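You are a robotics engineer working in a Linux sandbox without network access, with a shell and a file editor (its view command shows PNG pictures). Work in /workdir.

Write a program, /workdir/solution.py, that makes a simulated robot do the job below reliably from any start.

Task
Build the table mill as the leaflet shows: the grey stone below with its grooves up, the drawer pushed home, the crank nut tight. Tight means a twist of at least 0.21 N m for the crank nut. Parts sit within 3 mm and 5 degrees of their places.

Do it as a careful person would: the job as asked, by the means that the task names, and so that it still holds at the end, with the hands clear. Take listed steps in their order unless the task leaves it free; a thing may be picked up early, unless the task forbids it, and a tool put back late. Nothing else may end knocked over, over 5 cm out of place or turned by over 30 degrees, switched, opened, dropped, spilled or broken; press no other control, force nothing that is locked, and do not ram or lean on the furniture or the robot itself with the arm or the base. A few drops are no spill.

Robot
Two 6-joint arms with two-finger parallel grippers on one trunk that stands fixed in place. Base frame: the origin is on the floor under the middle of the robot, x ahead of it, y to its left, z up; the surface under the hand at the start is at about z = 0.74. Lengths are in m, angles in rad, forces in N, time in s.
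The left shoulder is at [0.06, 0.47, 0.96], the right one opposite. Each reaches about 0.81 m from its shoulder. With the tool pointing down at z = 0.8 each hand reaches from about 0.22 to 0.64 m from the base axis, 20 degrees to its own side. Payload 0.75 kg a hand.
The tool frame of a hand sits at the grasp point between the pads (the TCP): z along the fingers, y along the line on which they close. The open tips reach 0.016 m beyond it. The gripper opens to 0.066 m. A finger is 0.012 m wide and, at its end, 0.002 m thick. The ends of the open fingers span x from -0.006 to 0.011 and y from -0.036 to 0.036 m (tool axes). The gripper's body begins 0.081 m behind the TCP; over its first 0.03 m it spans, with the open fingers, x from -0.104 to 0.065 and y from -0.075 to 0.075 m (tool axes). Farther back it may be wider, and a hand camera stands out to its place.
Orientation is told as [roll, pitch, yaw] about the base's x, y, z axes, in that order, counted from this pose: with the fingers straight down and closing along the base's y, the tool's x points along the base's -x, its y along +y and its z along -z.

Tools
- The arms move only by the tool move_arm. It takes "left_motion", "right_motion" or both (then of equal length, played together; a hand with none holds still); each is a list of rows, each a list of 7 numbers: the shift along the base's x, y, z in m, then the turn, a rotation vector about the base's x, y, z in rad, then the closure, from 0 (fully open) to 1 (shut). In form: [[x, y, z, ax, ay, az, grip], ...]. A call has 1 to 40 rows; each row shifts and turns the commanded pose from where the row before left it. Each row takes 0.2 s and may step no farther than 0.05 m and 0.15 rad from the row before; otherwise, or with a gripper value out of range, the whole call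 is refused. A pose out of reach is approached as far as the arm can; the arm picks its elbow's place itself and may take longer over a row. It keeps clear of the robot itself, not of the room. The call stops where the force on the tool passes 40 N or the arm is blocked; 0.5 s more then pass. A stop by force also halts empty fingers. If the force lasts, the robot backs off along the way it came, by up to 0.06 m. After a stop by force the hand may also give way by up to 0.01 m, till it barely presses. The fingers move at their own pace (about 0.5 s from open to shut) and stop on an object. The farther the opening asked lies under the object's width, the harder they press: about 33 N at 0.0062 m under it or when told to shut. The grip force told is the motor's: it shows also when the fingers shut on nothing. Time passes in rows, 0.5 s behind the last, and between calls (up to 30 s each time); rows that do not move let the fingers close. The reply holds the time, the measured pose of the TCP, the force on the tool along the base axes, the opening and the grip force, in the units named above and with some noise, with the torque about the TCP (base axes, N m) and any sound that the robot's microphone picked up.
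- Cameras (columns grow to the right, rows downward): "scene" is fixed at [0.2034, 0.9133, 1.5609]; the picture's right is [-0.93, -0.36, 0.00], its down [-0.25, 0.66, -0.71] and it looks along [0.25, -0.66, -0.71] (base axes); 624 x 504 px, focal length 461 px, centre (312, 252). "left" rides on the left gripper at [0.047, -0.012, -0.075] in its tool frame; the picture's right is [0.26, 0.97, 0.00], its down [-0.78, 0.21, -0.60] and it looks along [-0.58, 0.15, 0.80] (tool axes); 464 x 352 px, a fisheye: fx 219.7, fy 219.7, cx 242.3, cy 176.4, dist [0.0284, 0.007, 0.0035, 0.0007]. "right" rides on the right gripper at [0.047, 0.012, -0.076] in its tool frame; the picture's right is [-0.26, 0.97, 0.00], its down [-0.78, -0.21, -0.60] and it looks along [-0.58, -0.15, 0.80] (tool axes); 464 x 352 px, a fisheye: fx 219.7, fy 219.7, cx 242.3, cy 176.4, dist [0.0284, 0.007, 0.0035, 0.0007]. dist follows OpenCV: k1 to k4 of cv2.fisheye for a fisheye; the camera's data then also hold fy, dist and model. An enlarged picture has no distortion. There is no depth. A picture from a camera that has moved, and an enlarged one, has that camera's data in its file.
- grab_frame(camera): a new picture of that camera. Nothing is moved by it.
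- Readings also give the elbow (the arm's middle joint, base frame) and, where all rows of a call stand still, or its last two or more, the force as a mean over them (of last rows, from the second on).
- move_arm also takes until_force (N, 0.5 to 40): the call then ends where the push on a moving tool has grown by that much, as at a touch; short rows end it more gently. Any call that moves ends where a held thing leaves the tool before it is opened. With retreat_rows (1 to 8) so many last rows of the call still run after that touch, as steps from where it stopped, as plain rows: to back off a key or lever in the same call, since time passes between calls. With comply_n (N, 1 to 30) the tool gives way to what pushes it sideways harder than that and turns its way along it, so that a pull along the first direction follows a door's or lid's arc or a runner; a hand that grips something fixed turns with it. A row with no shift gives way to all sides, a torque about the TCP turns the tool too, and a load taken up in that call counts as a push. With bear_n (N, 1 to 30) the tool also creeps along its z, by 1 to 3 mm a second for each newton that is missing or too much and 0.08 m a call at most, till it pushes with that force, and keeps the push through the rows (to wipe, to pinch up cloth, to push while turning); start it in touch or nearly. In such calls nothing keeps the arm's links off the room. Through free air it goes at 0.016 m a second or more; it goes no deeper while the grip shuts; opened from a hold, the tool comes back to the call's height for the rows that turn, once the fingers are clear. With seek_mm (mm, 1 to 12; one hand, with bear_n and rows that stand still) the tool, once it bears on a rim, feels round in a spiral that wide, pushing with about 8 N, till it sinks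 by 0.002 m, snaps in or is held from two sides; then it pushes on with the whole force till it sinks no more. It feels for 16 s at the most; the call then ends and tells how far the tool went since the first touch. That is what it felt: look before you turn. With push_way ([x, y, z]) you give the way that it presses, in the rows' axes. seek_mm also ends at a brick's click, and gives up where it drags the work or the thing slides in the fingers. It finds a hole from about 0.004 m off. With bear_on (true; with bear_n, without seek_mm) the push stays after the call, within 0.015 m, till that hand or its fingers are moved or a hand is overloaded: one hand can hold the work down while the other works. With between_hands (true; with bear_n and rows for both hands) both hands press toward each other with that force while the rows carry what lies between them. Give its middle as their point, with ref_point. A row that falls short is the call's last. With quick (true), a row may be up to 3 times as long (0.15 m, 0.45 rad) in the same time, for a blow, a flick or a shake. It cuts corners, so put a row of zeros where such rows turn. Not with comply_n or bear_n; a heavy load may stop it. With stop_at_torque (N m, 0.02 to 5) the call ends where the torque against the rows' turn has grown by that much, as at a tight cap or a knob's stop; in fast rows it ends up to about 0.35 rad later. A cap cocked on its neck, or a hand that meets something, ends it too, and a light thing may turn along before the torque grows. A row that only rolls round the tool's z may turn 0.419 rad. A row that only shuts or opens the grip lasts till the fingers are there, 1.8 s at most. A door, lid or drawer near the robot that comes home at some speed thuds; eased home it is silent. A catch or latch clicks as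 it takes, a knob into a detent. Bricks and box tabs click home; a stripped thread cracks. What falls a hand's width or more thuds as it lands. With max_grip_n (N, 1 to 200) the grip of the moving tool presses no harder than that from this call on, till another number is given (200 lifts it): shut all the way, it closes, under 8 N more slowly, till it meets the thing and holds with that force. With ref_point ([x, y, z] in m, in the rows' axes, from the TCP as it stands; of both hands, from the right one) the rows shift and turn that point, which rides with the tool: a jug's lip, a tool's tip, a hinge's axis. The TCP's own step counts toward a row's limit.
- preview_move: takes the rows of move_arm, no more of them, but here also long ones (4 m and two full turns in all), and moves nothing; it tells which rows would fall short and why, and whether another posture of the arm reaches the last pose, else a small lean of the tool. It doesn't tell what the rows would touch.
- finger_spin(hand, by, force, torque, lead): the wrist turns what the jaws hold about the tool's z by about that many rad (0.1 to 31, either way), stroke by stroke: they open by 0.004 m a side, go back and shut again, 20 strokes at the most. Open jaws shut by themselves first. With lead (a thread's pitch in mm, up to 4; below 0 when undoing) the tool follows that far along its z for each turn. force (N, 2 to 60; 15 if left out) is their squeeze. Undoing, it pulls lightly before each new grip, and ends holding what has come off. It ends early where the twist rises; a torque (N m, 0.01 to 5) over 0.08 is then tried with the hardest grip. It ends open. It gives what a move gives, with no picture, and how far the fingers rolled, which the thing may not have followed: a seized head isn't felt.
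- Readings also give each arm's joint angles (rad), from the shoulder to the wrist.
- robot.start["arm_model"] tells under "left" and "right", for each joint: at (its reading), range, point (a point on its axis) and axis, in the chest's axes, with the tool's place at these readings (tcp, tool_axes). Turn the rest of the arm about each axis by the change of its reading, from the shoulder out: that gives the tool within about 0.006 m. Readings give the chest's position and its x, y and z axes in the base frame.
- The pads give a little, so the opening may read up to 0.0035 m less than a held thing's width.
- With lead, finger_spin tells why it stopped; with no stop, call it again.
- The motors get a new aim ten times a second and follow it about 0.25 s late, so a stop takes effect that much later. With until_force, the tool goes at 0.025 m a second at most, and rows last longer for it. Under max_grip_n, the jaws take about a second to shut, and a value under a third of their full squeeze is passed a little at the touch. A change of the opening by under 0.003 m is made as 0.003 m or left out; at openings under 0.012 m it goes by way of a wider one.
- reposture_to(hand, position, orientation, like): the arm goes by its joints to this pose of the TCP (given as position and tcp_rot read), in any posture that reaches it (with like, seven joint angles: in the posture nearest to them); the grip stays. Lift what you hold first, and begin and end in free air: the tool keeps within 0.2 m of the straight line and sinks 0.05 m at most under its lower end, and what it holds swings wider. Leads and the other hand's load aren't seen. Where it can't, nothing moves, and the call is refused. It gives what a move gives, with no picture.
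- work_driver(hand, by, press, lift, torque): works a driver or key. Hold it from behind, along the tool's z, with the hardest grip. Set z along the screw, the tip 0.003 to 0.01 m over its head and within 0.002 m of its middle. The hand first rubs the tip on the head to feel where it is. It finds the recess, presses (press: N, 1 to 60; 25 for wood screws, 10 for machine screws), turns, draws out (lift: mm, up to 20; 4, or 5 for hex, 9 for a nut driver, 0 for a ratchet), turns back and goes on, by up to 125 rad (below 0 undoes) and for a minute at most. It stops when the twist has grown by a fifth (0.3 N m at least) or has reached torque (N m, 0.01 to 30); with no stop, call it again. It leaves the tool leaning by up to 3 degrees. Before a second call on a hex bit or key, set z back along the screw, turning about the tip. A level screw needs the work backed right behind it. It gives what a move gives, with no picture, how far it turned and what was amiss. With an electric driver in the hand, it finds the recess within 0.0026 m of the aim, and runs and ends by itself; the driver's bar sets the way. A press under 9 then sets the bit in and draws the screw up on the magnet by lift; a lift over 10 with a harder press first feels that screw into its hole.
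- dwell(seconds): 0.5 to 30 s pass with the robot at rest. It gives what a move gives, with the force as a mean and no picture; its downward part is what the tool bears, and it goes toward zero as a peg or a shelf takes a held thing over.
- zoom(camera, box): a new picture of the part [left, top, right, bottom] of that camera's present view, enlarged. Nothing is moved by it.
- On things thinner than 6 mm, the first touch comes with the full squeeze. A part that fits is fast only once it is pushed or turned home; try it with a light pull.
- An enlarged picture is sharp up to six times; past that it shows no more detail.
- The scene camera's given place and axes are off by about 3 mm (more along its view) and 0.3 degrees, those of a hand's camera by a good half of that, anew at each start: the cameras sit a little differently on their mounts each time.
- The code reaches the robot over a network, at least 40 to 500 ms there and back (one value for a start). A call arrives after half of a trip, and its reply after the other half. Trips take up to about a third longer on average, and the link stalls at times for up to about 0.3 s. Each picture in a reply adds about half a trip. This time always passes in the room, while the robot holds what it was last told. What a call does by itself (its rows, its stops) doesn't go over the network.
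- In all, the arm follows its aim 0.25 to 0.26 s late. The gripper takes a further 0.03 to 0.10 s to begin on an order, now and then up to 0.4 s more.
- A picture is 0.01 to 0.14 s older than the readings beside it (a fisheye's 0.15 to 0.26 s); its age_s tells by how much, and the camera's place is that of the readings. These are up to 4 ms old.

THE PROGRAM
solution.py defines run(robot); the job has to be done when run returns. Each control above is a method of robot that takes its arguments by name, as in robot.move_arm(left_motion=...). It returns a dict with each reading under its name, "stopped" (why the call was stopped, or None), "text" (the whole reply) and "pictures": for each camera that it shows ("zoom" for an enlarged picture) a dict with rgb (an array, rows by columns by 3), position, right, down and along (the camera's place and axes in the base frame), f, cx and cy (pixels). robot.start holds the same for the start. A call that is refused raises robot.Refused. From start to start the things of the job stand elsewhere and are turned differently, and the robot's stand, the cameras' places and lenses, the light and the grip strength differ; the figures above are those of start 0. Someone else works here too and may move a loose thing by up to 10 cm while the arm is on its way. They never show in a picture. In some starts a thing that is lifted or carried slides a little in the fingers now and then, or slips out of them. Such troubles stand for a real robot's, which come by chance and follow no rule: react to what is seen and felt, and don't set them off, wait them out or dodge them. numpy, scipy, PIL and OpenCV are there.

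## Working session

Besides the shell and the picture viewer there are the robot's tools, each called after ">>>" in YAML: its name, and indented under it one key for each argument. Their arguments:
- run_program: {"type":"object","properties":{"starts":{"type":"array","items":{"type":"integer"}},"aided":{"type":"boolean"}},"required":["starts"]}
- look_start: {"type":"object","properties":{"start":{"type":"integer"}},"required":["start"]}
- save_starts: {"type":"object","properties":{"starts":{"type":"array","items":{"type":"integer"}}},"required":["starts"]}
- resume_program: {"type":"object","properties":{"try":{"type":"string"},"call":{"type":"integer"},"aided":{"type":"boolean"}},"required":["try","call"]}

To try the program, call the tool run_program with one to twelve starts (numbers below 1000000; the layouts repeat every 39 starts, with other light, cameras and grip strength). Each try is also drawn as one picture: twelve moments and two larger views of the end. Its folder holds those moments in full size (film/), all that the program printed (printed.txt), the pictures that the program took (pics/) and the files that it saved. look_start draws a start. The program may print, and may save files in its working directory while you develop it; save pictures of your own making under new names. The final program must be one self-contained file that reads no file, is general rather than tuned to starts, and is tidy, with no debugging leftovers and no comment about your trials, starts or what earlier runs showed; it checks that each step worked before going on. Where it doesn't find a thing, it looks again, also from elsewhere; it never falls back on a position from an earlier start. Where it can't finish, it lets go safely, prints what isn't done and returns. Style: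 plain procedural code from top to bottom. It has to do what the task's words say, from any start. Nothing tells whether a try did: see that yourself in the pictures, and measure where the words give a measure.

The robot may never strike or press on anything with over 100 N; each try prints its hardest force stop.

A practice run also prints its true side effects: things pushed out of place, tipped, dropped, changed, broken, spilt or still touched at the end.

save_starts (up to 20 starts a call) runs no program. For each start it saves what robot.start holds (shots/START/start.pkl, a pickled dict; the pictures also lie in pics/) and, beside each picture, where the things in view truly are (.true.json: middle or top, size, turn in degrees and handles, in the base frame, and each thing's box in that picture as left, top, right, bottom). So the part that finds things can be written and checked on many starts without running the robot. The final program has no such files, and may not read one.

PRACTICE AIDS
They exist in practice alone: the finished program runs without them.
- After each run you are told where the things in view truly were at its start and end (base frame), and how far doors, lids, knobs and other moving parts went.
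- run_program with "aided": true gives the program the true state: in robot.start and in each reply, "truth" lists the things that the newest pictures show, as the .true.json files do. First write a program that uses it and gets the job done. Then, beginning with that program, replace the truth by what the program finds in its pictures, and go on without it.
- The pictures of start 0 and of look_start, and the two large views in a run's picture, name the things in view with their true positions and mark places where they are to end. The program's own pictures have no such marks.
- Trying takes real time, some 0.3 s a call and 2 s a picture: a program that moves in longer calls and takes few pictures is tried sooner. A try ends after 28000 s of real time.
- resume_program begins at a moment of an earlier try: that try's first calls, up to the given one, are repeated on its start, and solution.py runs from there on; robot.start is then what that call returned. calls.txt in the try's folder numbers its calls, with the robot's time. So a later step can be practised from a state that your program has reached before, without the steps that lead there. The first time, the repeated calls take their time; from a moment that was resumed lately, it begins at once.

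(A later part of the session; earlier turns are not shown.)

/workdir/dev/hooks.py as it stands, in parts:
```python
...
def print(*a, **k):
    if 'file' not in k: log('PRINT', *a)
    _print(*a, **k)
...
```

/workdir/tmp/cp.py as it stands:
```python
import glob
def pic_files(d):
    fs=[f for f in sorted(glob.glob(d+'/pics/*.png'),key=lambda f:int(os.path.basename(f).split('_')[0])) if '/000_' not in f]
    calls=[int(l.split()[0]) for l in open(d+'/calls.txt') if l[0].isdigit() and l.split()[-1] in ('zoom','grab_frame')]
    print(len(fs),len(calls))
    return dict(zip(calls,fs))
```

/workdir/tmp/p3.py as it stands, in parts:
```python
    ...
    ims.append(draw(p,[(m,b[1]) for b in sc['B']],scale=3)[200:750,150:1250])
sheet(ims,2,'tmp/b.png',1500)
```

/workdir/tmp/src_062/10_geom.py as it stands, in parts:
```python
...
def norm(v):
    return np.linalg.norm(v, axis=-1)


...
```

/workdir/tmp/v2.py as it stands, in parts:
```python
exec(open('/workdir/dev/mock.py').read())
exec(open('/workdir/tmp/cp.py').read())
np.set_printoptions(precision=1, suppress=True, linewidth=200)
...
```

>>> run_program:
  starts: [235,236,237,238,239,240,241,242,243,244]

```text
start 235: the program ran to its end; ended at 1834 s after 1324 calls; force stops 0; side effects: none; picture: runs/062_start235/film.png
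truly, at the start (base frame, m): flour drawer middle [0.348, -0.08, 0.768], turned -90.0 degrees; bed stone middle [0.578, 0.381, 0.764], turned -179.0 degrees; mill spindle middle [0.35, 0.52, 0.784], turned -90.0 degrees; iron rynd middle [0.275, 0.505, 0.757], turned -17.0 degrees; runner stone middle [0.415, 0.335, 0.767], turned -90.0 degrees; stone case middle [0.464, 0.552, 0.789], turned -89.0 degrees; brass damsel middle [0.299, 0.422, 0.779], turned 153.0 degrees; turned leg middle [0.35, -0.165, 0.817], turned -90.0 degrees; turned leg middle [0.35, -0.215, 0.817], turned -90.0 degrees; turned leg middle [0.35, -0.265, 0.817], turned -90.0 degrees; turned leg middle [0.35, -0.315, 0.817], turned -90.0 degrees; hopper frame middle [0.571, -0.333, 0.758], turned 105.0 degrees; mill hopper middle [0.565, -0.105, 0.788], turned -90.0 degrees; hopper lid middle [0.455, -0.075, 0.767], turned -90.0 degrees; crank handle middle [0.29, 0.182, 0.775], turned 122.0 degrees; crank nut middle [0.36, 0.025, 0.761], turned -90.0 degrees
truly, at the end (base frame, m): flour drawer middle [0.467, 0.156, 0.776], turned -90.0 degrees; runner stone middle [0.525, 0.155, 0.853], turned 17.0 degrees; stone case middle [0.525, 0.154, 0.849], turned -46.0 degrees; brass damsel middle [0.525, 0.154, 0.877], turned 17.0 degrees; turned leg middle [0.593, 0.086, 0.862], turned -45.0 degrees; turned leg middle [0.594, 0.223, 0.862], turned -104.0 degrees; turned leg middle [0.457, 0.223, 0.862], turned 16.0 degrees; turned leg middle [0.457, 0.086, 0.862], turned 16.0 degrees; hopper frame middle [0.526, 0.154, 0.918], turned 90.0 degrees; mill hopper middle [0.526, 0.154, 0.946], turned 0.0 degrees; hopper lid middle [0.526, 0.155, 0.99], turned -90.0 degrees; crank handle middle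 [0.526, 0.006, 0.841], turned -90.0 degrees; crank nut middle [0.525, 0.015, 0.841], turned -74.0 degrees
The mill is built and its nut is tight.

start 236: the program ran to its end; ended at 2305 s after 1537 calls; force stops 0; side effects: none; picture: runs/062_start236/film.png
truly, at the start (base frame, m): flour drawer middle [0.348, -0.08, 0.768], turned -90.0 degrees; bed stone middle [0.523, 0.332, 0.764], turned -113.0 degrees; mill spindle middle [0.35, 0.52, 0.784], turned -90.0 degrees; iron rynd middle [0.274, 0.525, 0.757], turned -107.0 degrees; runner stone middle [0.316, 0.407, 0.767], turned 72.0 degrees; stone case middle [0.532, 0.512, 0.789], turned 14.0 degrees; brass damsel middle [0.4, 0.494, 0.779], turned 163.0 degrees; turned leg middle [0.35, -0.165, 0.817], turned -90.0 degrees; turned leg middle [0.35, -0.215, 0.817], turned -90.0 degrees; turned leg middle [0.35, -0.265, 0.817], turned -90.0 degrees; turned leg middle [0.35, -0.315, 0.817], turned -90.0 degrees; hopper frame middle [0.49, -0.339, 0.758], turned 155.0 degrees; mill hopper middle [0.565, -0.105, 0.788], turned -90.0 degrees; hopper lid middle [0.455, -0.075, 0.767], turned -90.0 degrees; crank handle middle [0.305, 0.277, 0.775], turned 128.0 degrees; crank nut middle [0.36, 0.025, 0.761], turned -90.0 degrees
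truly, at the end (base frame, m): flour drawer middle [0.467, 0.155, 0.776], turned -90.0 degrees; runner stone middle [0.525, 0.154, 0.853], turned -137.0 degrees; stone case middle [0.524, 0.155, 0.849], turned 45.0 degrees; brass damsel middle [0.526, 0.154, 0.877], turned 45.0 degrees; turned leg middle [0.593, 0.087, 0.862], turned -45.0 degrees; turned leg middle [0.593, 0.223, 0.862], turned -103.0 degrees; turned leg middle [0.457, 0.222, 0.862], turned -123.0 degrees; turned leg middle [0.457, 0.087, 0.862], turned -150.0 degrees; hopper frame middle [0.525, 0.154, 0.918], turned -90.0 degrees; mill hopper middle [0.526, 0.155, 0.946], turned 91.0 degrees; hopper lid middle [0.525, 0.154, 0.99], turned -89.0 degrees; crank handle middle [0.525, 0.006, 0.841], turned -89.0 degrees; crank nut middle [0.525, 0.015, 0.841], turned -135.0 degrees
Trying anew: the left arm stopped in row 4 (left hand): the held thing left the tool.
The mill is built and its nut is tight.

start 237: the program ran to its end; ended at 1853 s after 1429 calls; force stops 0; side effects: none; picture: runs/062_start237/film.png
truly, at the start (base frame, m): flour drawer middle [0.315, -0.078, 0.768], turned 89.0 degrees; bed stone middle [0.581, 0.32, 0.764], turned -73.0 degrees; mill spindle middle [0.35, 0.52, 0.784], turned -90.0 degrees; iron rynd middle [0.467, 0.449, 0.759], turned 73.0 degrees; runner stone middle [0.415, 0.335, 0.767], turned -90.0 degrees; stone case middle [0.606, 0.496, 0.789], turned 28.0 degrees; brass damsel middle [0.378, 0.481, 0.779], turned -88.0 degrees; turned leg middle [0.35, -0.165, 0.817], turned -90.0 degrees; turned leg middle [0.35, -0.215, 0.817], turned -90.0 degrees; turned leg middle [0.35, -0.265, 0.817], turned -90.0 degrees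; turned leg middle [0.35, -0.315, 0.817], turned -90.0 degrees; hopper frame middle [0.588, -0.273, 0.758], turned 28.0 degrees; mill hopper middle [0.565, -0.105, 0.788], turned -90.0 degrees; hopper lid middle [0.455, -0.075, 0.767], turned -90.0 degrees; crank handle middle [0.312, 0.249, 0.775], turned 111.0 degrees; crank nut middle [0.36, 0.025, 0.761], turned -90.0 degrees
truly, at the end (base frame, m): flour drawer middle [0.467, 0.154, 0.776], turned -90.0 degrees; runner stone middle [0.524, 0.155, 0.853], turned 30.0 degrees; stone case middle [0.524, 0.154, 0.849], turned 0.0 degrees; brass damsel middle [0.525, 0.155, 0.877], turned -27.0 degrees; turned leg middle [0.593, 0.087, 0.862], turned -60.0 degrees; turned leg middle [0.593, 0.222, 0.862], turned -89.0 degrees; turned leg middle [0.457, 0.222, 0.862], turned -120.0 degrees; turned leg middle [0.458, 0.087, 0.862], turned -166.0 degrees; hopper frame middle [0.526, 0.154, 0.918], turned 90.0 degrees; mill hopper middle [0.525, 0.154, 0.946], turned 0.0 degrees; hopper lid middle [0.524, 0.154, 0.99], turned -91.0 degrees; crank handle middle [0.525, 0.005, 0.841], turned -90.0 degrees; crank nut middle [0.525, 0.015, 0.841], turned -135.0 degrees
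The mill is built and its nut is tight.

start 238: the program ran to its end; ended at 1949 s after 1461 calls; force stops 0; side effects: none; picture: runs/062_start238/film.png
truly, at the start (base frame, m): flour drawer middle [0.306, 0.061, 0.768], turned 105.0 degrees; bed stone middle [0.612, 0.271, 0.764], turned -114.0 degrees; mill spindle middle [0.35, 0.47, 0.784], turned -90.0 degrees; iron rynd middle [0.405, 0.42, 0.759], turned 142.0 degrees; runner stone middle [0.415, 0.285, 0.767], turned -90.0 degrees; stone case middle [0.593, 0.461, 0.789], turned 51.0 degrees; brass damsel middle [0.413, 0.483, 0.779], turned -147.0 degrees; turned leg middle [0.35, -0.215, 0.817], turned -90.0 degrees; turned leg middle [0.35, -0.265, 0.817], turned -90.0 degrees; turned leg middle [0.35, -0.315, 0.817], turned -90.0 degrees; turned leg middle [0.35, -0.365, 0.817], turned -90.0 degrees; hopper frame middle [0.577, -0.344, 0.758], turned 79.0 degrees; mill hopper middle [0.582, -0.147, 0.788], turned -159.0 degrees; hopper lid middle [0.455, -0.125, 0.767], turned -90.0 degrees; crank handle middle [0.286, 0.22, 0.775], turned 89.0 degrees; crank nut middle [0.36, -0.025, 0.761], turned -90.0 degrees
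truly, at the end (base frame, m): flour drawer middle [0.467, 0.104, 0.776], turned -90.0 degrees; runner stone middle [0.525, 0.104, 0.853], turned 15.0 degrees; stone case middle [0.524, 0.104, 0.849], turned 45.0 degrees; brass damsel middle [0.525, 0.104, 0.877], turned 78.0 degrees; turned leg middle [0.593, 0.037, 0.862], turned 1.0 degrees; turned leg middle [0.594, 0.172, 0.862], turned -93.0 degrees; turned leg middle [0.458, 0.172, 0.862], turned 15.0 degrees; turned leg middle [0.458, 0.036, 0.862], turned -149.0 degrees; hopper frame middle [0.525, 0.104, 0.918], turned -90.0 degrees; mill hopper middle [0.524, 0.104, 0.946], turned -91.0 degrees; hopper lid middle [0.524, 0.103, 0.99], turned -90.0 degrees; crank handle middle [0.525, -0.044, 0.841], turned -89.0 degrees; crank nut middle [0.525, -0.036, 0.841], turned -136.0 degrees
The mill is built and its nut is tight.

start 239: the program ran to its end; ended at 2069 s after 1544 calls; force stops 0; side effects: none; picture: runs/062_start239/film.png
truly, at the start (base frame, m): flour drawer middle [0.325, -0.1, 0.768], turned 63.0 degrees; bed stone middle [0.604, 0.335, 0.764], turned 177.0 degrees; mill spindle middle [0.35, 0.52, 0.784], turned -90.0 degrees; iron rynd middle [0.298, 0.461, 0.759], turned 35.0 degrees; runner stone middle [0.415, 0.335, 0.767], turned -90.0 degrees; stone case middle [0.581, 0.513, 0.789], turned -150.0 degrees; brass damsel middle [0.293, 0.537, 0.779], turned 122.0 degrees; turned leg middle [0.35, -0.165, 0.817], turned -90.0 degrees; turned leg middle [0.35, -0.215, 0.817], turned -90.0 degrees; turned leg middle [0.35, -0.265, 0.817], turned -90.0 degrees; turned leg middle [0.35, -0.315, 0.817], turned -90.0 degrees; hopper frame middle [0.542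, -0.264, 0.758], turned -176.0 degrees; mill hopper middle [0.565, -0.105, 0.788], turned -90.0 degrees; hopper lid middle [0.455, -0.075, 0.767], turned -90.0 degrees; crank handle middle [0.316, 0.336, 0.775], turned -90.0 degrees; crank nut middle [0.36, 0.025, 0.761], turned -90.0 degrees
truly, at the end (base frame, m): flour drawer middle [0.467, 0.153, 0.776], turned -90.0 degrees; runner stone middle [0.525, 0.155, 0.853], turned 1.0 degrees; stone case middle [0.524, 0.155, 0.849], turned 135.0 degrees; brass damsel middle [0.524, 0.154, 0.877], turned -42.0 degrees; turned leg middle [0.592, 0.086, 0.862], turned -44.0 degrees; turned leg middle [0.593, 0.223, 0.862], turned -90.0 degrees; turned leg middle [0.457, 0.223, 0.862], turned -125.0 degrees; turned leg middle [0.456, 0.086, 0.862], turned -148.0 degrees; hopper frame middle [0.524, 0.155, 0.918], turned 90.0 degrees; mill hopper middle [0.524, 0.154, 0.946], turned 1.0 degrees; hopper lid middle [0.524, 0.153, 0.99], turned -89.0 degrees; crank nut middle [0.525, 0.015, 0.841], turned -137.0 degrees
Trying anew: the drawer is not where it should be.
The mill is built and its nut is tight.

start 240: the program ran to its end; ended at 1960 s after 1428 calls; force stops 0; side effects: none; picture: runs/062_start240/film.png
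truly, at the start (base frame, m): flour drawer middle [0.307, -0.097, 0.768], turned -135.0 degrees; bed stone middle [0.612, 0.331, 0.764], turned -160.0 degrees; mill spindle middle [0.35, 0.52, 0.784], turned -90.0 degrees; iron rynd middle [0.298, 0.223, 0.759], turned 12.0 degrees; runner stone middle [0.437, 0.349, 0.767], turned -5.0 degrees; stone case middle [0.517, 0.5, 0.789], turned -177.0 degrees; brass damsel middle [0.314, 0.415, 0.779], turned -15.0 degrees; turned leg middle [0.35, -0.165, 0.817], turned -90.0 degrees; turned leg middle [0.35, -0.215, 0.817], turned -90.0 degrees; turned leg middle [0.35, -0.265, 0.817], turned -90.0 degrees; turned leg middle [0.35, -0.315, 0.817], turned -90.0 degrees; hopper frame middle [0.595, -0.331, 0.758], turned -164.0 degrees; mill hopper middle [0.565, -0.105, 0.788], turned -90.0 degrees; hopper lid middle [0.455, -0.075, 0.767], turned -90.0 degrees; crank handle middle [0.3, 0.504, 0.775], turned 75.0 degrees; crank nut middle [0.36, 0.025, 0.761], turned -90.0 degrees
truly, at the end (base frame, m): flour drawer middle [0.467, 0.155, 0.776], turned -90.0 degrees; runner stone middle [0.525, 0.156, 0.853], turned 100.0 degrees; stone case middle [0.524, 0.155, 0.849], turned 45.0 degrees; brass damsel middle [0.525, 0.155, 0.877], turned -135.0 degrees; turned leg middle [0.593, 0.086, 0.862], turned -31.0 degrees; turned leg middle [0.592, 0.222, 0.862], turned -90.0 degrees; turned leg middle [0.456, 0.223, 0.862], turned -120.0 degrees; turned leg middle [0.456, 0.087, 0.862], turned -149.0 degrees; hopper frame middle [0.525, 0.155, 0.918], turned -90.0 degrees; mill hopper middle [0.525, 0.154, 0.946], turned 0.0 degrees; hopper lid middle [0.524, 0.154, 0.99], turned -91.0 degrees; crank handle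 middle [0.524, 0.007, 0.841], turned -92.0 degrees; crank nut middle [0.524, 0.015, 0.841], turned -136.0 degrees
The mill is built and its nut is tight.

start 241: the program ran to its end; ended at 1905 s after 1357 calls; force stops 1, the hardest at 40 N; side effects: none; picture: runs/062_start241/film.png
truly, at the start (base frame, m): flour drawer middle [0.302, -0.045, 0.768], turned -72.0 degrees; bed stone middle [0.565, 0.398, 0.764], turned 98.0 degrees; mill spindle middle [0.35, 0.52, 0.784], turned -90.0 degrees; iron rynd middle [0.378, 0.467, 0.759], turned -178.0 degrees; runner stone middle [0.415, 0.335, 0.767], turned -90.0 degrees; stone case middle [0.545, 0.577, 0.789], turned 109.0 degrees; brass damsel middle [0.314, 0.498, 0.779], turned -80.0 degrees; turned leg middle [0.35, -0.165, 0.817], turned -90.0 degrees; turned leg middle [0.35, -0.215, 0.817], turned -90.0 degrees; turned leg middle [0.35, -0.265, 0.817], turned -90.0 degrees; turned leg middle [0.35, -0.315, 0.817], turned -90.0 degrees; hopper frame middle [0.57, -0.272, 0.758], turned -66.0 degrees; mill hopper middle [0.565, -0.105, 0.788], turned -90.0 degrees; hopper lid middle [0.455, -0.075, 0.767], turned -90.0 degrees; crank handle middle [0.316, 0.336, 0.775], turned -90.0 degrees; crank nut middle [0.36, 0.025, 0.761], turned -90.0 degrees
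truly, at the end (base frame, m): flour drawer middle [0.467, 0.153, 0.776], turned -90.0 degrees; runner stone middle [0.523, 0.155, 0.853], turned -15.0 degrees; stone case middle [0.524, 0.155, 0.849], turned 90.0 degrees; brass damsel middle [0.525, 0.154, 0.877], turned 147.0 degrees; turned leg middle [0.593, 0.223, 0.862], turned -105.0 degrees; turned leg middle [0.457, 0.222, 0.862], turned -121.0 degrees; turned leg middle [0.457, 0.086, 0.862], turned -152.0 degrees; hopper frame middle [0.525, 0.155, 0.918], turned -90.0 degrees; mill hopper middle [0.524, 0.154, 0.946], turned 0.0 degrees; hopper lid middle [0.524, 0.153, 0.99], turned -90.0 degrees; crank handle middle [0.525, 0.006, 0.841], turned -91.0 degrees; crank nut middle [0.525, 0.014, 0.841], turned -76.0 degrees
The mill is built and its nut is tight.

start 242: the program ran to its end; ended at 2412 s after 1629 calls; force stops 0; side effects: none; picture: runs/062_start242/film.png
truly, at the start (base frame, m): flour drawer middle [0.334, -0.156, 0.768], turned -80.0 degrees; bed stone middle [0.596, 0.303, 0.764], turned -62.0 degrees; mill spindle middle [0.35, 0.47, 0.784], turned -90.0 degrees; iron rynd middle [0.297, 0.441, 0.759], turned -101.0 degrees; runner stone middle [0.444, 0.256, 0.767], turned 0.0 degrees; stone case middle [0.551, 0.482, 0.789], turned 82.0 degrees; brass damsel middle [0.397, 0.522, 0.779], turned 12.0 degrees; turned leg middle [0.35, -0.215, 0.817], turned -90.0 degrees; turned leg middle [0.35, -0.265, 0.817], turned -90.0 degrees; turned leg middle [0.35, -0.315, 0.817], turned -90.0 degrees; turned leg middle [0.35, -0.365, 0.817], turned -90.0 degrees; hopper frame middle [0.561, -0.322, 0.758], turned 84.0 degrees; mill hopper middle [0.598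, -0.152, 0.788], turned 167.0 degrees; hopper lid middle [0.455, -0.125, 0.767], turned -90.0 degrees; crank handle middle [0.326, 0.283, 0.775], turned -157.0 degrees; crank nut middle [0.36, -0.025, 0.761], turned -90.0 degrees
truly, at the end (base frame, m): flour drawer middle [0.467, 0.104, 0.776], turned -90.0 degrees; runner stone middle [0.525, 0.102, 0.853], turned 105.0 degrees; stone case middle [0.526, 0.104, 0.849], turned 135.0 degrees; turned leg middle [0.594, 0.171, 0.862], turned -90.0 degrees; turned leg middle [0.458, 0.172, 0.862], turned 12.0 degrees; turned leg middle [0.457, 0.036, 0.862], turned 50.0 degrees; hopper frame middle [0.526, 0.103, 0.918], turned 90.0 degrees; mill hopper middle [0.526, 0.103, 0.946], turned -89.0 degrees; hopper lid middle [0.526, 0.102, 0.99], turned -89.0 degrees; crank handle middle [0.524, -0.045, 0.841], turned -91.0 degrees; crank nut middle [0.525, -0.036, 0.841], turned -134.0 degrees
The mill is built and its nut is tight.

start 243: the program ran to its end; ended at 2031 s after 1450 calls; force stops 0; side effects: none; picture: runs/062_start243/film.png
truly, at the start (base frame, m): flour drawer middle [0.348, -0.08, 0.768], turned -90.0 degrees; bed stone middle [0.534, 0.357, 0.764], turned -176.0 degrees; mill spindle middle [0.35, 0.52, 0.784], turned -90.0 degrees; iron rynd middle [0.325, 0.585, 0.757], turned -68.0 degrees; runner stone middle [0.415, 0.335, 0.767], turned -90.0 degrees; stone case middle [0.59, 0.572, 0.786], turned -169.0 degrees; brass damsel middle [0.291, 0.223, 0.779], turned 143.0 degrees; turned leg middle [0.35, -0.165, 0.817], turned -90.0 degrees; turned leg middle [0.35, -0.215, 0.817], turned -90.0 degrees; turned leg middle [0.35, -0.265, 0.817], turned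 -90.0 degrees; turned leg middle [0.35, -0.315, 0.817], turned -90.0 degrees; hopper frame middle [0.513, -0.311, 0.758], turned 94.0 degrees; mill hopper middle [0.565, -0.105, 0.788], turned -90.0 degrees; hopper lid middle [0.455, -0.075, 0.767], turned -90.0 degrees; crank handle middle [0.436, 0.558, 0.775], turned 13.0 degrees; crank nut middle [0.36, 0.025, 0.761], turned -90.0 degrees
truly, at the end (base frame, m): flour drawer middle [0.467, 0.156, 0.776], turned -90.0 degrees; runner stone middle [0.526, 0.153, 0.853], turned 2.0 degrees; stone case middle [0.524, 0.154, 0.849], turned 135.0 degrees; brass damsel middle [0.526, 0.154, 0.877], turned -110.0 degrees; turned leg middle [0.593, 0.086, 0.862], turned -30.0 degrees; turned leg middle [0.593, 0.223, 0.862], turned -103.0 degrees; turned leg middle [0.457, 0.223, 0.862], turned 16.0 degrees; turned leg middle [0.457, 0.087, 0.862], turned -149.0 degrees; hopper frame middle [0.525, 0.155, 0.918], turned -90.0 degrees; mill hopper middle [0.525, 0.154, 0.946], turned 89.0 degrees; hopper lid middle [0.526, 0.154, 0.99], turned -91.0 degrees; crank handle middle [0.525, 0.005, 0.841], turned -90.0 degrees; crank nut middle [0.525, 0.014, 0.841], turned -137.0 degrees
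The mill is built and its nut is tight.

start 244: the program ran to its end; ended at 2238 s after 1460 calls; force stops 0; side effects: none; picture: runs/062_start244/film.png
truly, at the start (base frame, m): flour drawer middle [0.327, -0.091, 0.768], turned -67.0 degrees; bed stone middle [0.636, 0.319, 0.763], turned 82.0 degrees; mill spindle middle [0.35, 0.52, 0.784], turned -90.0 degrees; iron rynd middle [0.288, 0.111, 0.759], turned -28.0 degrees; runner stone middle [0.415, 0.335, 0.767], turned -90.0 degrees; stone case middle [0.544, 0.535, 0.789], turned 105.0 degrees; brass damsel middle [0.443, 0.414, 0.779], turned 44.0 degrees; turned leg middle [0.35, -0.165, 0.817], turned -90.0 degrees; turned leg middle [0.35, -0.215, 0.817], turned -90.0 degrees; turned leg middle [0.35, -0.265, 0.817], turned -90.0 degrees; turned leg middle [0.35, -0.315, 0.817], turned -90.0 degrees; hopper frame middle [0.5, -0.326, 0.758], turned 99.0 degrees; mill hopper middle [0.605, -0.159, 0.788], turned -167.0 degrees; hopper lid middle [0.455, -0.075, 0.767], turned -90.0 degrees; crank handle middle [0.309, 0.44, 0.775], turned 107.0 degrees; crank nut middle [0.36, 0.025, 0.761], turned -90.0 degrees
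truly, at the end (base frame, m): flour drawer middle [0.467, 0.153, 0.776], turned -90.0 degrees; runner stone middle [0.524, 0.154, 0.853], turned -30.0 degrees; stone case middle [0.524, 0.154, 0.849], turned 90.0 degrees; brass damsel middle [0.526, 0.154, 0.877], turned 101.0 degrees; turned leg middle [0.594, 0.221, 0.862], turned -115.0 degrees; turned leg middle [0.458, 0.222, 0.862], turned -121.0 degrees; turned leg middle [0.457, 0.086, 0.862], turned 30.0 degrees; hopper frame middle [0.525, 0.154, 0.918], turned 90.0 degrees; mill hopper middle [0.525, 0.153, 0.946], turned -90.0 degrees; hopper lid middle [0.525, 0.154, 0.99], turned -90.0 degrees; crank handle middle [0.524, 0.005, 0.841], turned -89.0 degrees; crank nut middle [0.524, 0.014, 0.841], turned -137.0 degrees
Trying anew: the right arm stopped in row 1 (right hand): the held thing left the tool.
The mill is built and its nut is tight.
```

```bash
cd /workdir; ls runs/062_start239/film; python3 - <<'E'
import glob,os,numpy as np,cv2
from PIL import Image
rows=[]
for s in (239,241,242,244):
    d=f'runs/062_start{s}'
    fs=[f for f in sorted(glob.glob(d+'/pics/*.png'),key=lambda f:int(os.path.basename(f).split('_')[0]))]
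    zs=[f for f in fs if 'zoom' in f]
    hs=[f for f in fs if 'left' in f or 'right' in f]
    pick=[zs[-1],hs[-1],hs[-6],hs[-14]]
    ims=[]
    for f in pick:
        im=np.array(Image.open(f).convert('RGB')); im=(255*(im/255)**0.75).astype(np.uint8)
        if 'zoom' not in f: im=im[::-1,::-1]
        im=np.ascontiguousarray(cv2.resize(im,(475,370),interpolation=cv2.INTER_CUBIC)); cv2.putText(im,f'{s} {os.path.basename(f)}',(4,16),0,.55,(0,255,0),2); ims.append(im)
    rows.append(np.hstack(ims))
Image.fromarray(np.vstack(rows)).save('tmp/a.png')
E
```

```text
00_0s.png
01_69s.png
02_130s.png
03_207s.png
04_325s.png
05_517s.png
06_708s.png
07_924s.png
08_1145s.png
09_1412s.png
10_1738s.png
11_2069s.png
```

View /workdir/tmp/a.png

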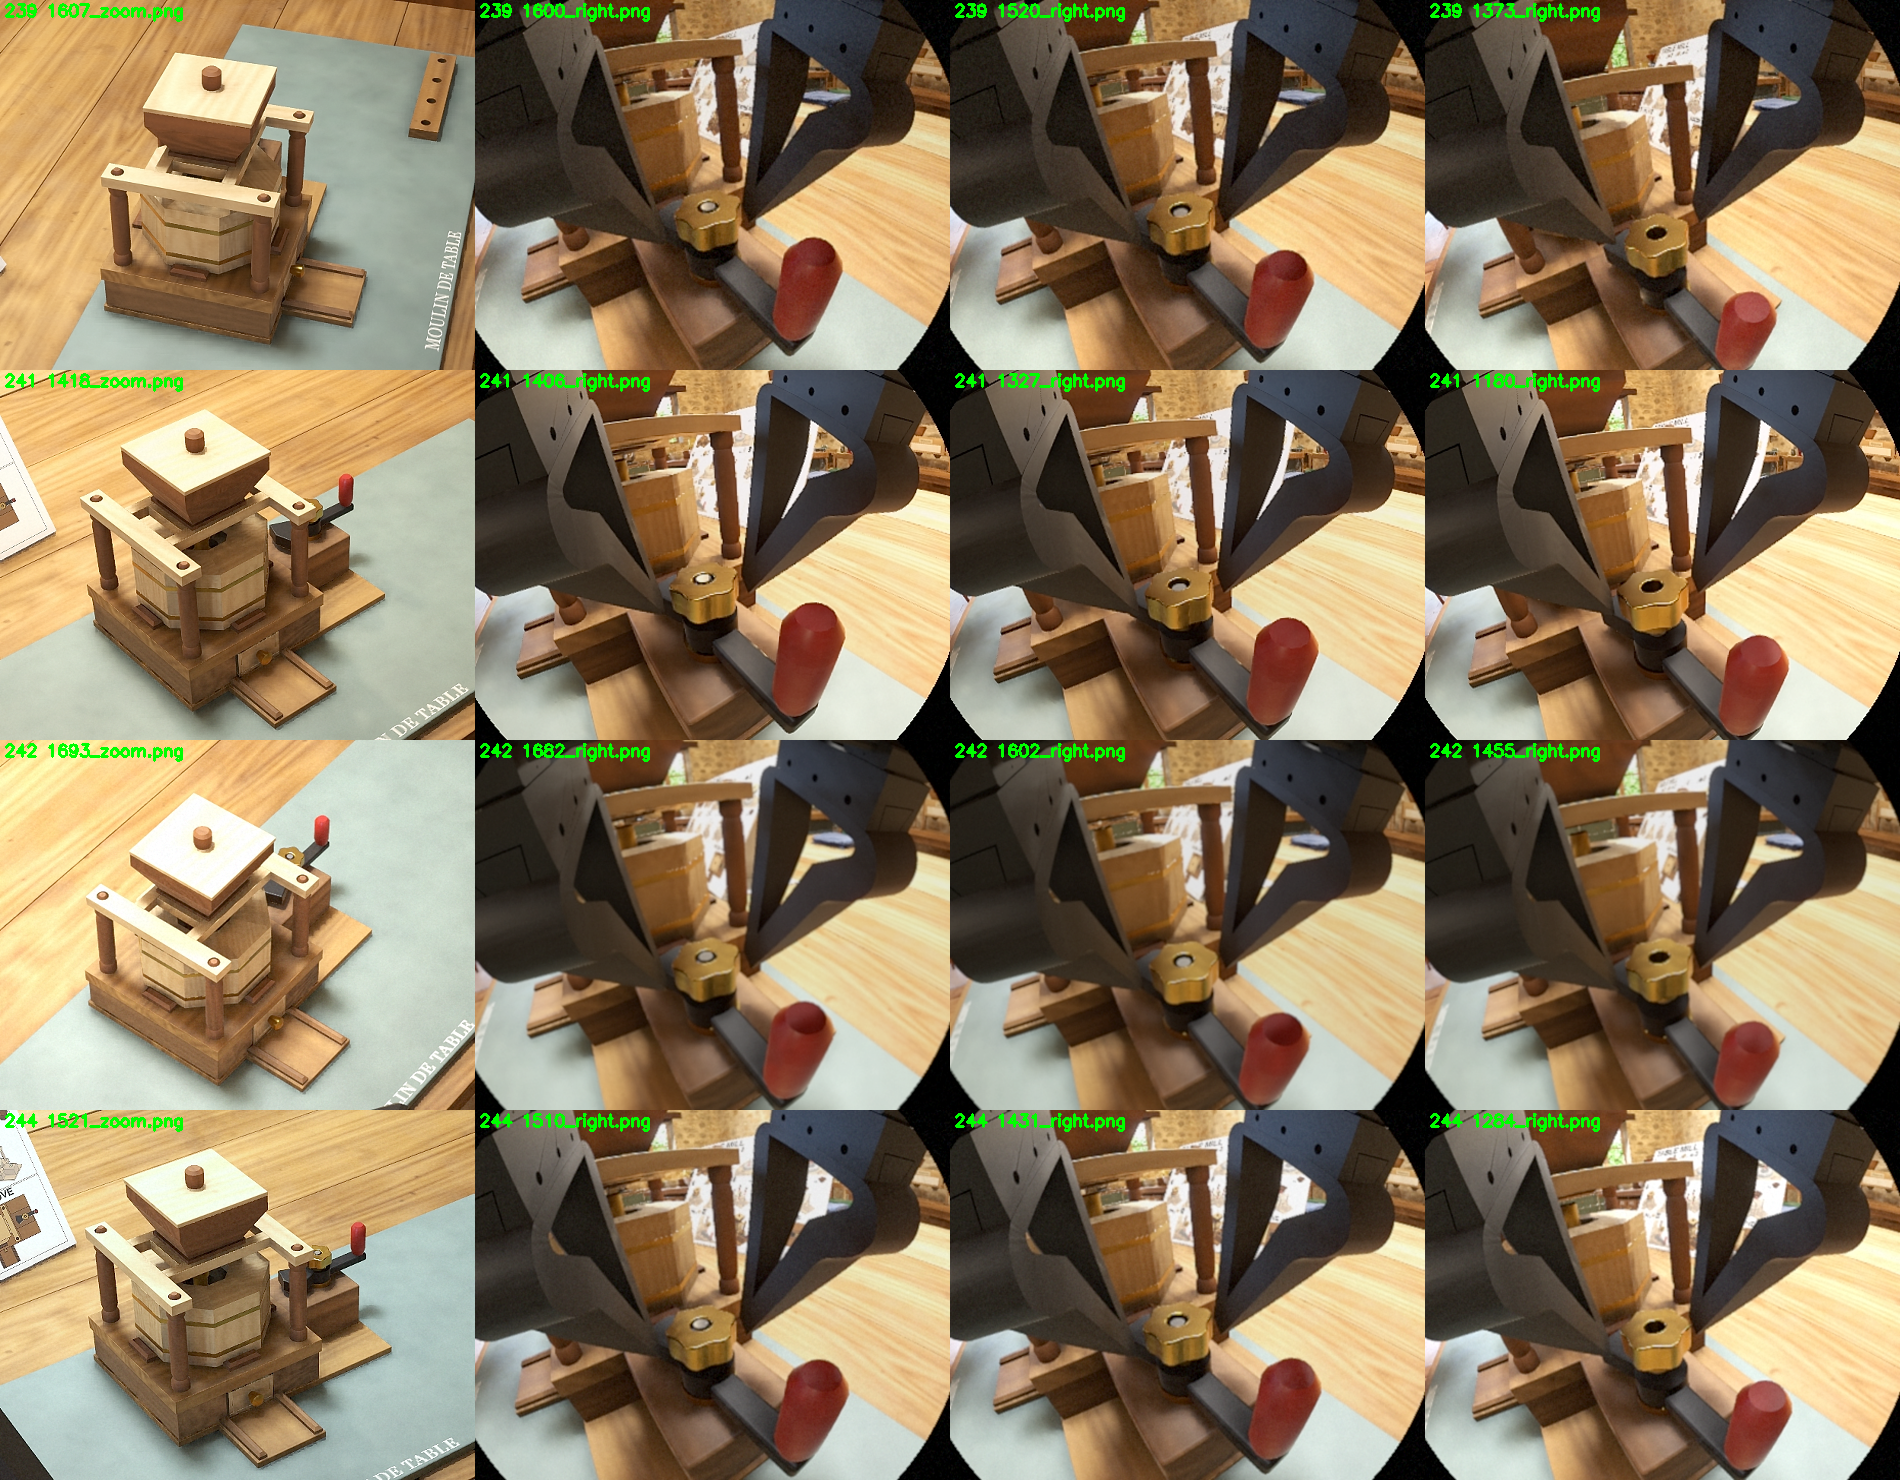

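View /workdir/runs/062_start242/film.png

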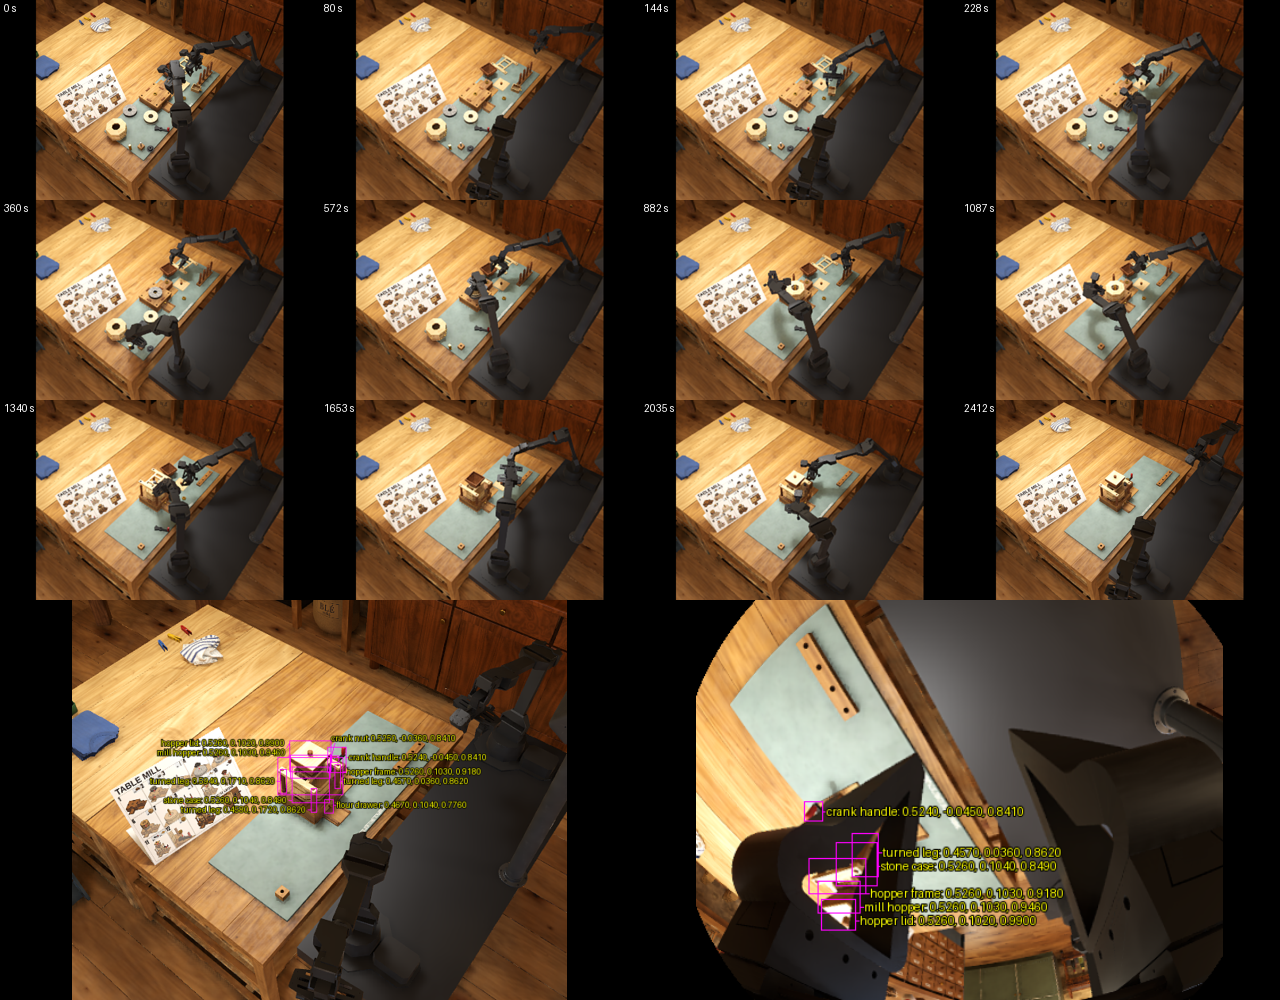

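```bash
cd /workdir; python3 - <<'E'
import glob,os,json,numpy as np,cv2
from PIL import Image
exec(open('tmp/cp.py').read())
def load(f,tag,w=380):
    im=np.array(Image.open(f).convert('RGB')); im=(255*(im/255)**0.8).astype(np.uint8)
    if 'zoom' not in f and 'scene' not in f: im=im[::-1,::-1]
    im=np.ascontiguousarray(cv2.resize(im,(w,int(w*.78)),interpolation=cv2.INTER_AREA)); cv2.putText(im,tag,(4,16),0,.55,(0,255,0),2); return im
def cam(f):
    d=json.load(open(f[:-4]+'.json')); return d.get('camera',d) if isinstance(d.get('camera'),dict) else d
ims=[]
for s in range(235,245):
    d=f'runs/062_start{s}'; F=pic_files(d); z=[(n,f) for n,f in F.items() if 'zoom' in f]
    last=cam(z[-1][1])
    same=[(n,f) for n,f in z if abs(cam(f)['f']/last['f']-1)<.01 and np.linalg.norm(np.subtract(cam(f)['along'],last['along']))<.01 and abs(cam(f)['cx']-last['cx'])<8 and abs(cam(f)['cy']-last['cy'])<8]
    print(s,[n for n,f in same])
    ims.append([load(f,f'{s} {n}',316) for n,f in same[2:5]])
rows=[np.hstack(ims[i]+ims[i+1]) for i in range(0,10,2)]
Image.fromarray(np.vstack(rows)).save('tmp/a.png')
out=[]
for s in (236,244,239):
    d=f'runs/062_start{s}'; F=pic_files(d); ns=sorted(F)
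    bursts=[n for n in ns if n>80 and all(n+k in F for k in range(9)) and n-1 not in F]
    print(s,'bursts',bursts)
    for b in bursts[:1]:
        h=[n for n in ns if 'zoom' not in F[n]]
        pick=[n for n in h if n<b][-3:]+[b]+[n for n in h if n>b][:2]
        out.append(np.hstack([load(F[n],f'{s} {n} {F[n].split("_")[-1][:-4]}',316) for n in pick]))
Image.fromarray(np.vstack(out)).save('tmp/b.png')
E
```

```text
425 425
235 [108, 157, 217, 271, 326, 380, 438, 496, 569, 683, 744, 822, 898, 955, 1004, 1054, 1322]
536 536
236 [114, 162, 227, 246, 318, 381, 444, 508, 568, 668, 836, 892, 974, 1059, 1120, 1226, 1268, 1535]
483 483
237 [111, 163, 223, 345, 407, 501, 557, 619, 686, 804, 877, 961, 1040, 1099, 1155, 1199, 1427]
493 493
238 [111, 170, 228, 284, 341, 399, 457, 513, 676, 725, 779, 860, 937, 1100, 1156, 1207, 1459]
527 527
239 [49, 137, 247, 305, 377, 430, 511, 582, 645, 700, 857, 917, 1003, 1097, 1176, 1234, 1279, 1542]
462 462
240 [107, 206, 261, 326, 382, 441, 491, 546, 602, 761, 848, 923, 1015, 1080, 1132, 1194, 1426]
412 412
241 [110, 154, 211, 274, 322, 372, 444, 499, 555, 691, 745, 836, 910, 989, 1038, 1088, 1355]
518 518
242 [160, 211, 263, 332, 399, 485, 547, 601, 779, 844, 900, 1094, 1172, 1252, 1308, 1360, 1627]
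464 464
243 [112, 160, 240, 321, 374, 429, 510, 567, 641, 763, 835, 922, 1000, 1063, 1113, 1199, 1448]
482 482
244 [169, 222, 276, 327, 389, 445, 504, 560, 615, 750, 807, 879, 965, 1050, 1102, 1123, 1192, 1458]
536 536
236 bursts [245]
482 482
244 bursts [1122]
527 527
239 bursts []
```

View /workdir/tmp/a.png

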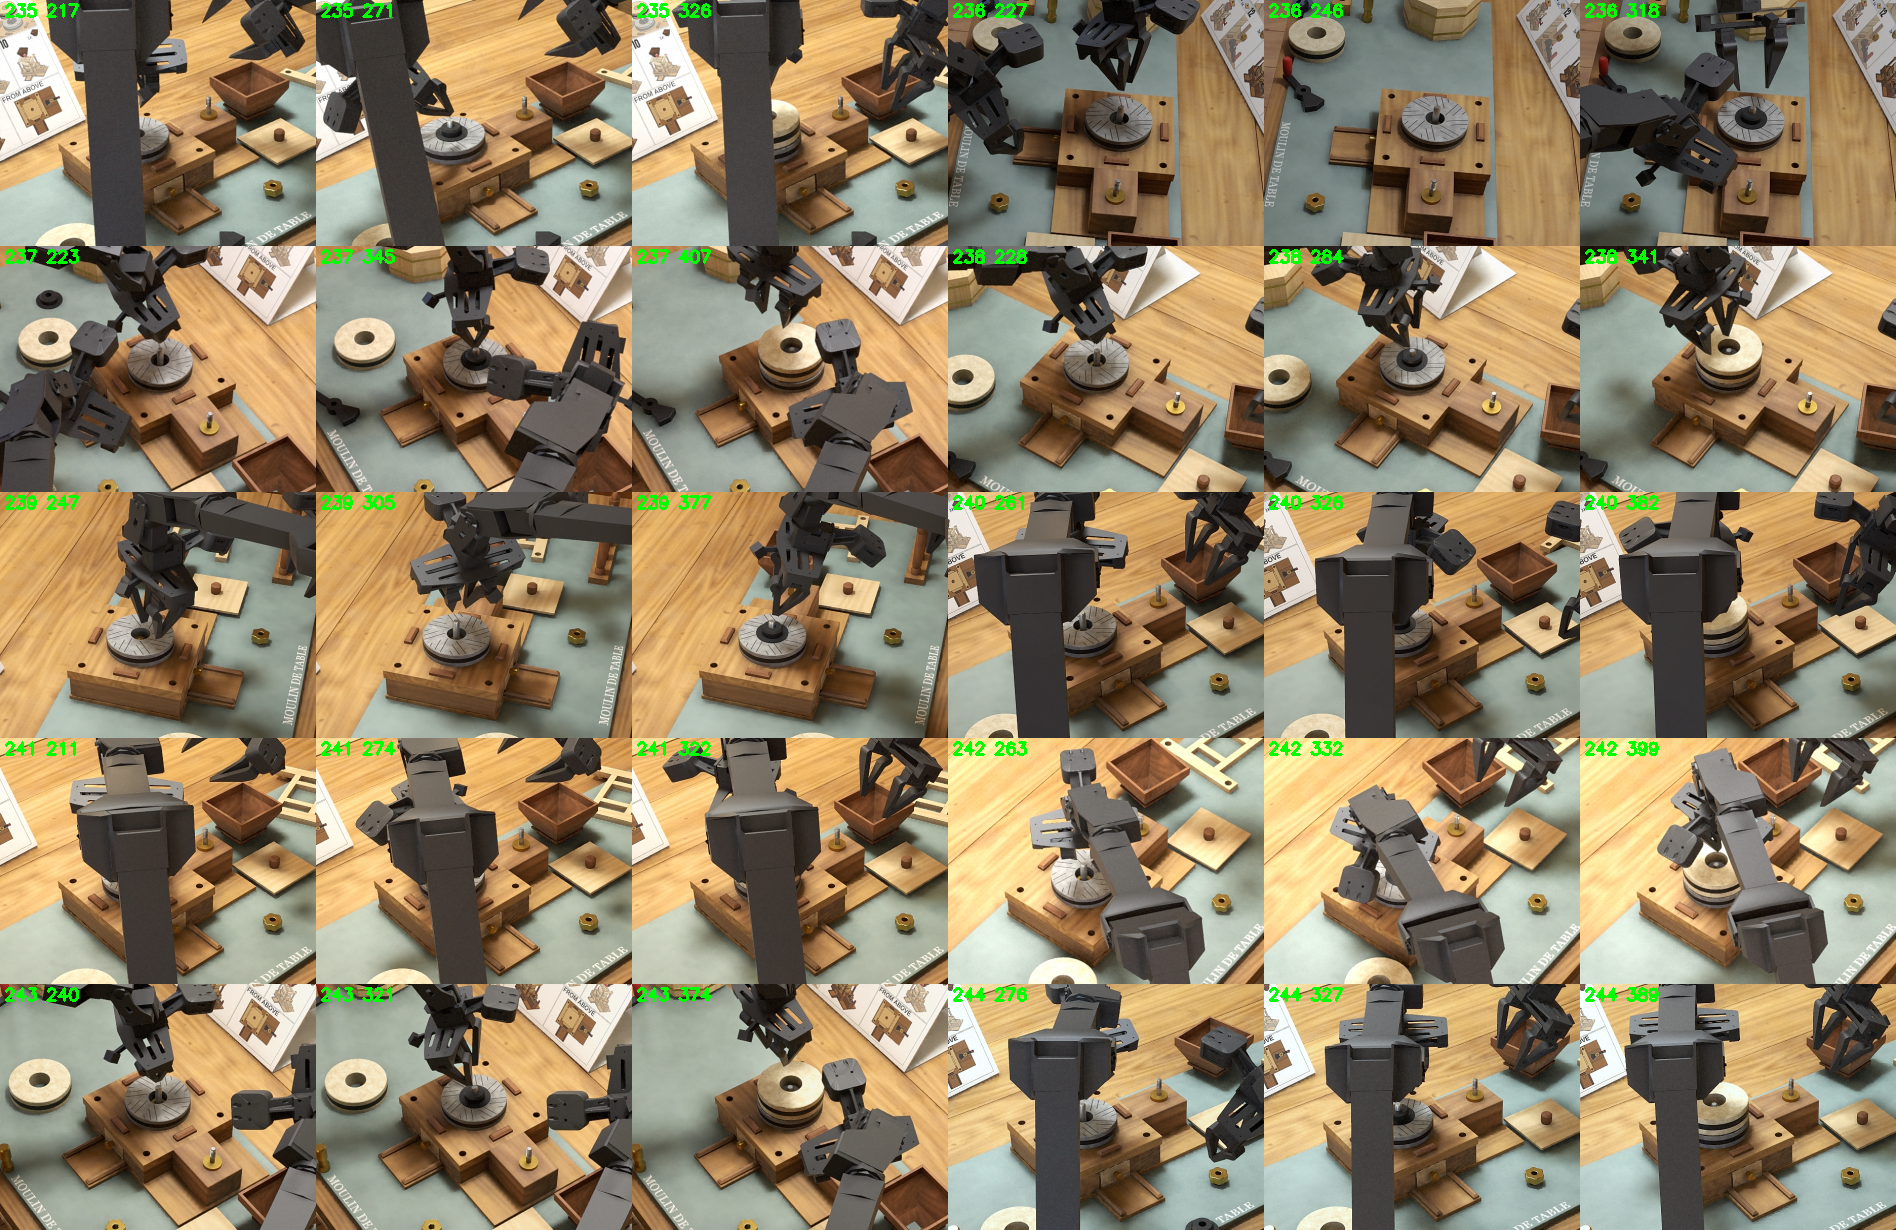

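View /workdir/tmp/b.png

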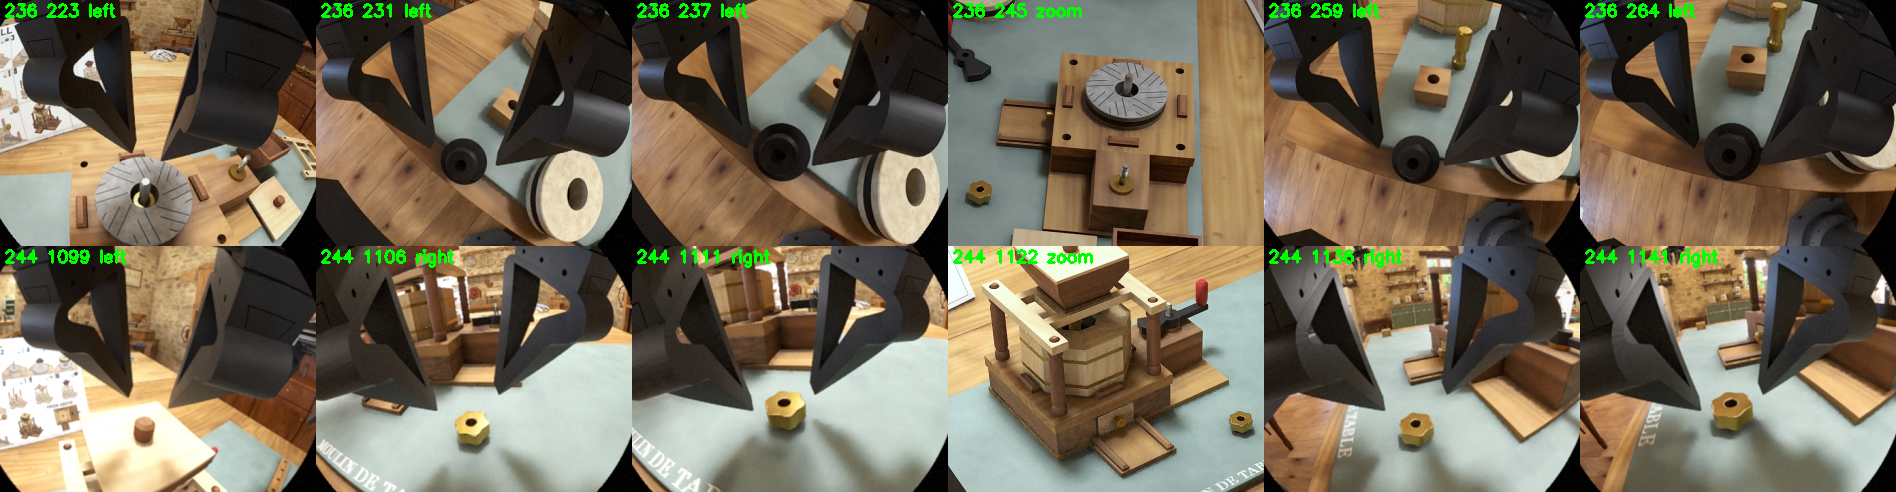

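```bash
cd /workdir; python3 - <<'E'
import glob,os,json,numpy as np,cv2
from PIL import Image
exec(open('tmp/cp.py').read())
rows=[]
for s,ns in ((241,(154,211,274,322)),(242,(211,263,332,399))):
    F=pic_files(f'runs/062_start{s}'); ims=[]
    for b in ns:
        n=[n for n in F if n<b and 'zoom' not in F[n]][-1]
        im=np.array(Image.open(F[n]).convert('RGB'))[::-1,::-1]; im=np.ascontiguousarray((255*(im/255)**0.8).astype(np.uint8)); cv2.putText(im,f'{s} {n}',(4,16),0,.55,(0,255,0),2); ims.append(im)
    rows.append(np.hstack(ims))
Image.fromarray(np.vstack(rows)).save('tmp/a.png')
E
cmp solution.py runs/062_start244/solution.py && echo same; head -16 solution.py; grep -n -i "open(\|pickle\|truth\|debug\|trial\|start [0-9]\|print(" solution.py; grep -c "" solution.py; grep -v "move_arm$\|zoom$\|grab_frame$" runs/062_start241/calls.txt | head
```

```text
412 412
518 518
same
from contextlib import suppress

import cv2
import numpy as np
from scipy.spatial import ConvexHull, cKDTree
from scipy.spatial.transform import Rotation

MM = 0.001
DEG = np.pi / 180
UP = np.array([0.0, 0.0, 1.0])


# ---------------------------------------------------------------- poses (4 x 4 matrices)

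def rot(vector):
    return cv2.Rodrigues(np.asarray(vector, float))[0]
2511:            print(f'Trying anew: {setback}.')
2525:    print('Not done: ' + ', '.join(undone()) + '.' if undone() else 'The mill is built and its nut is tight.')
2525
```

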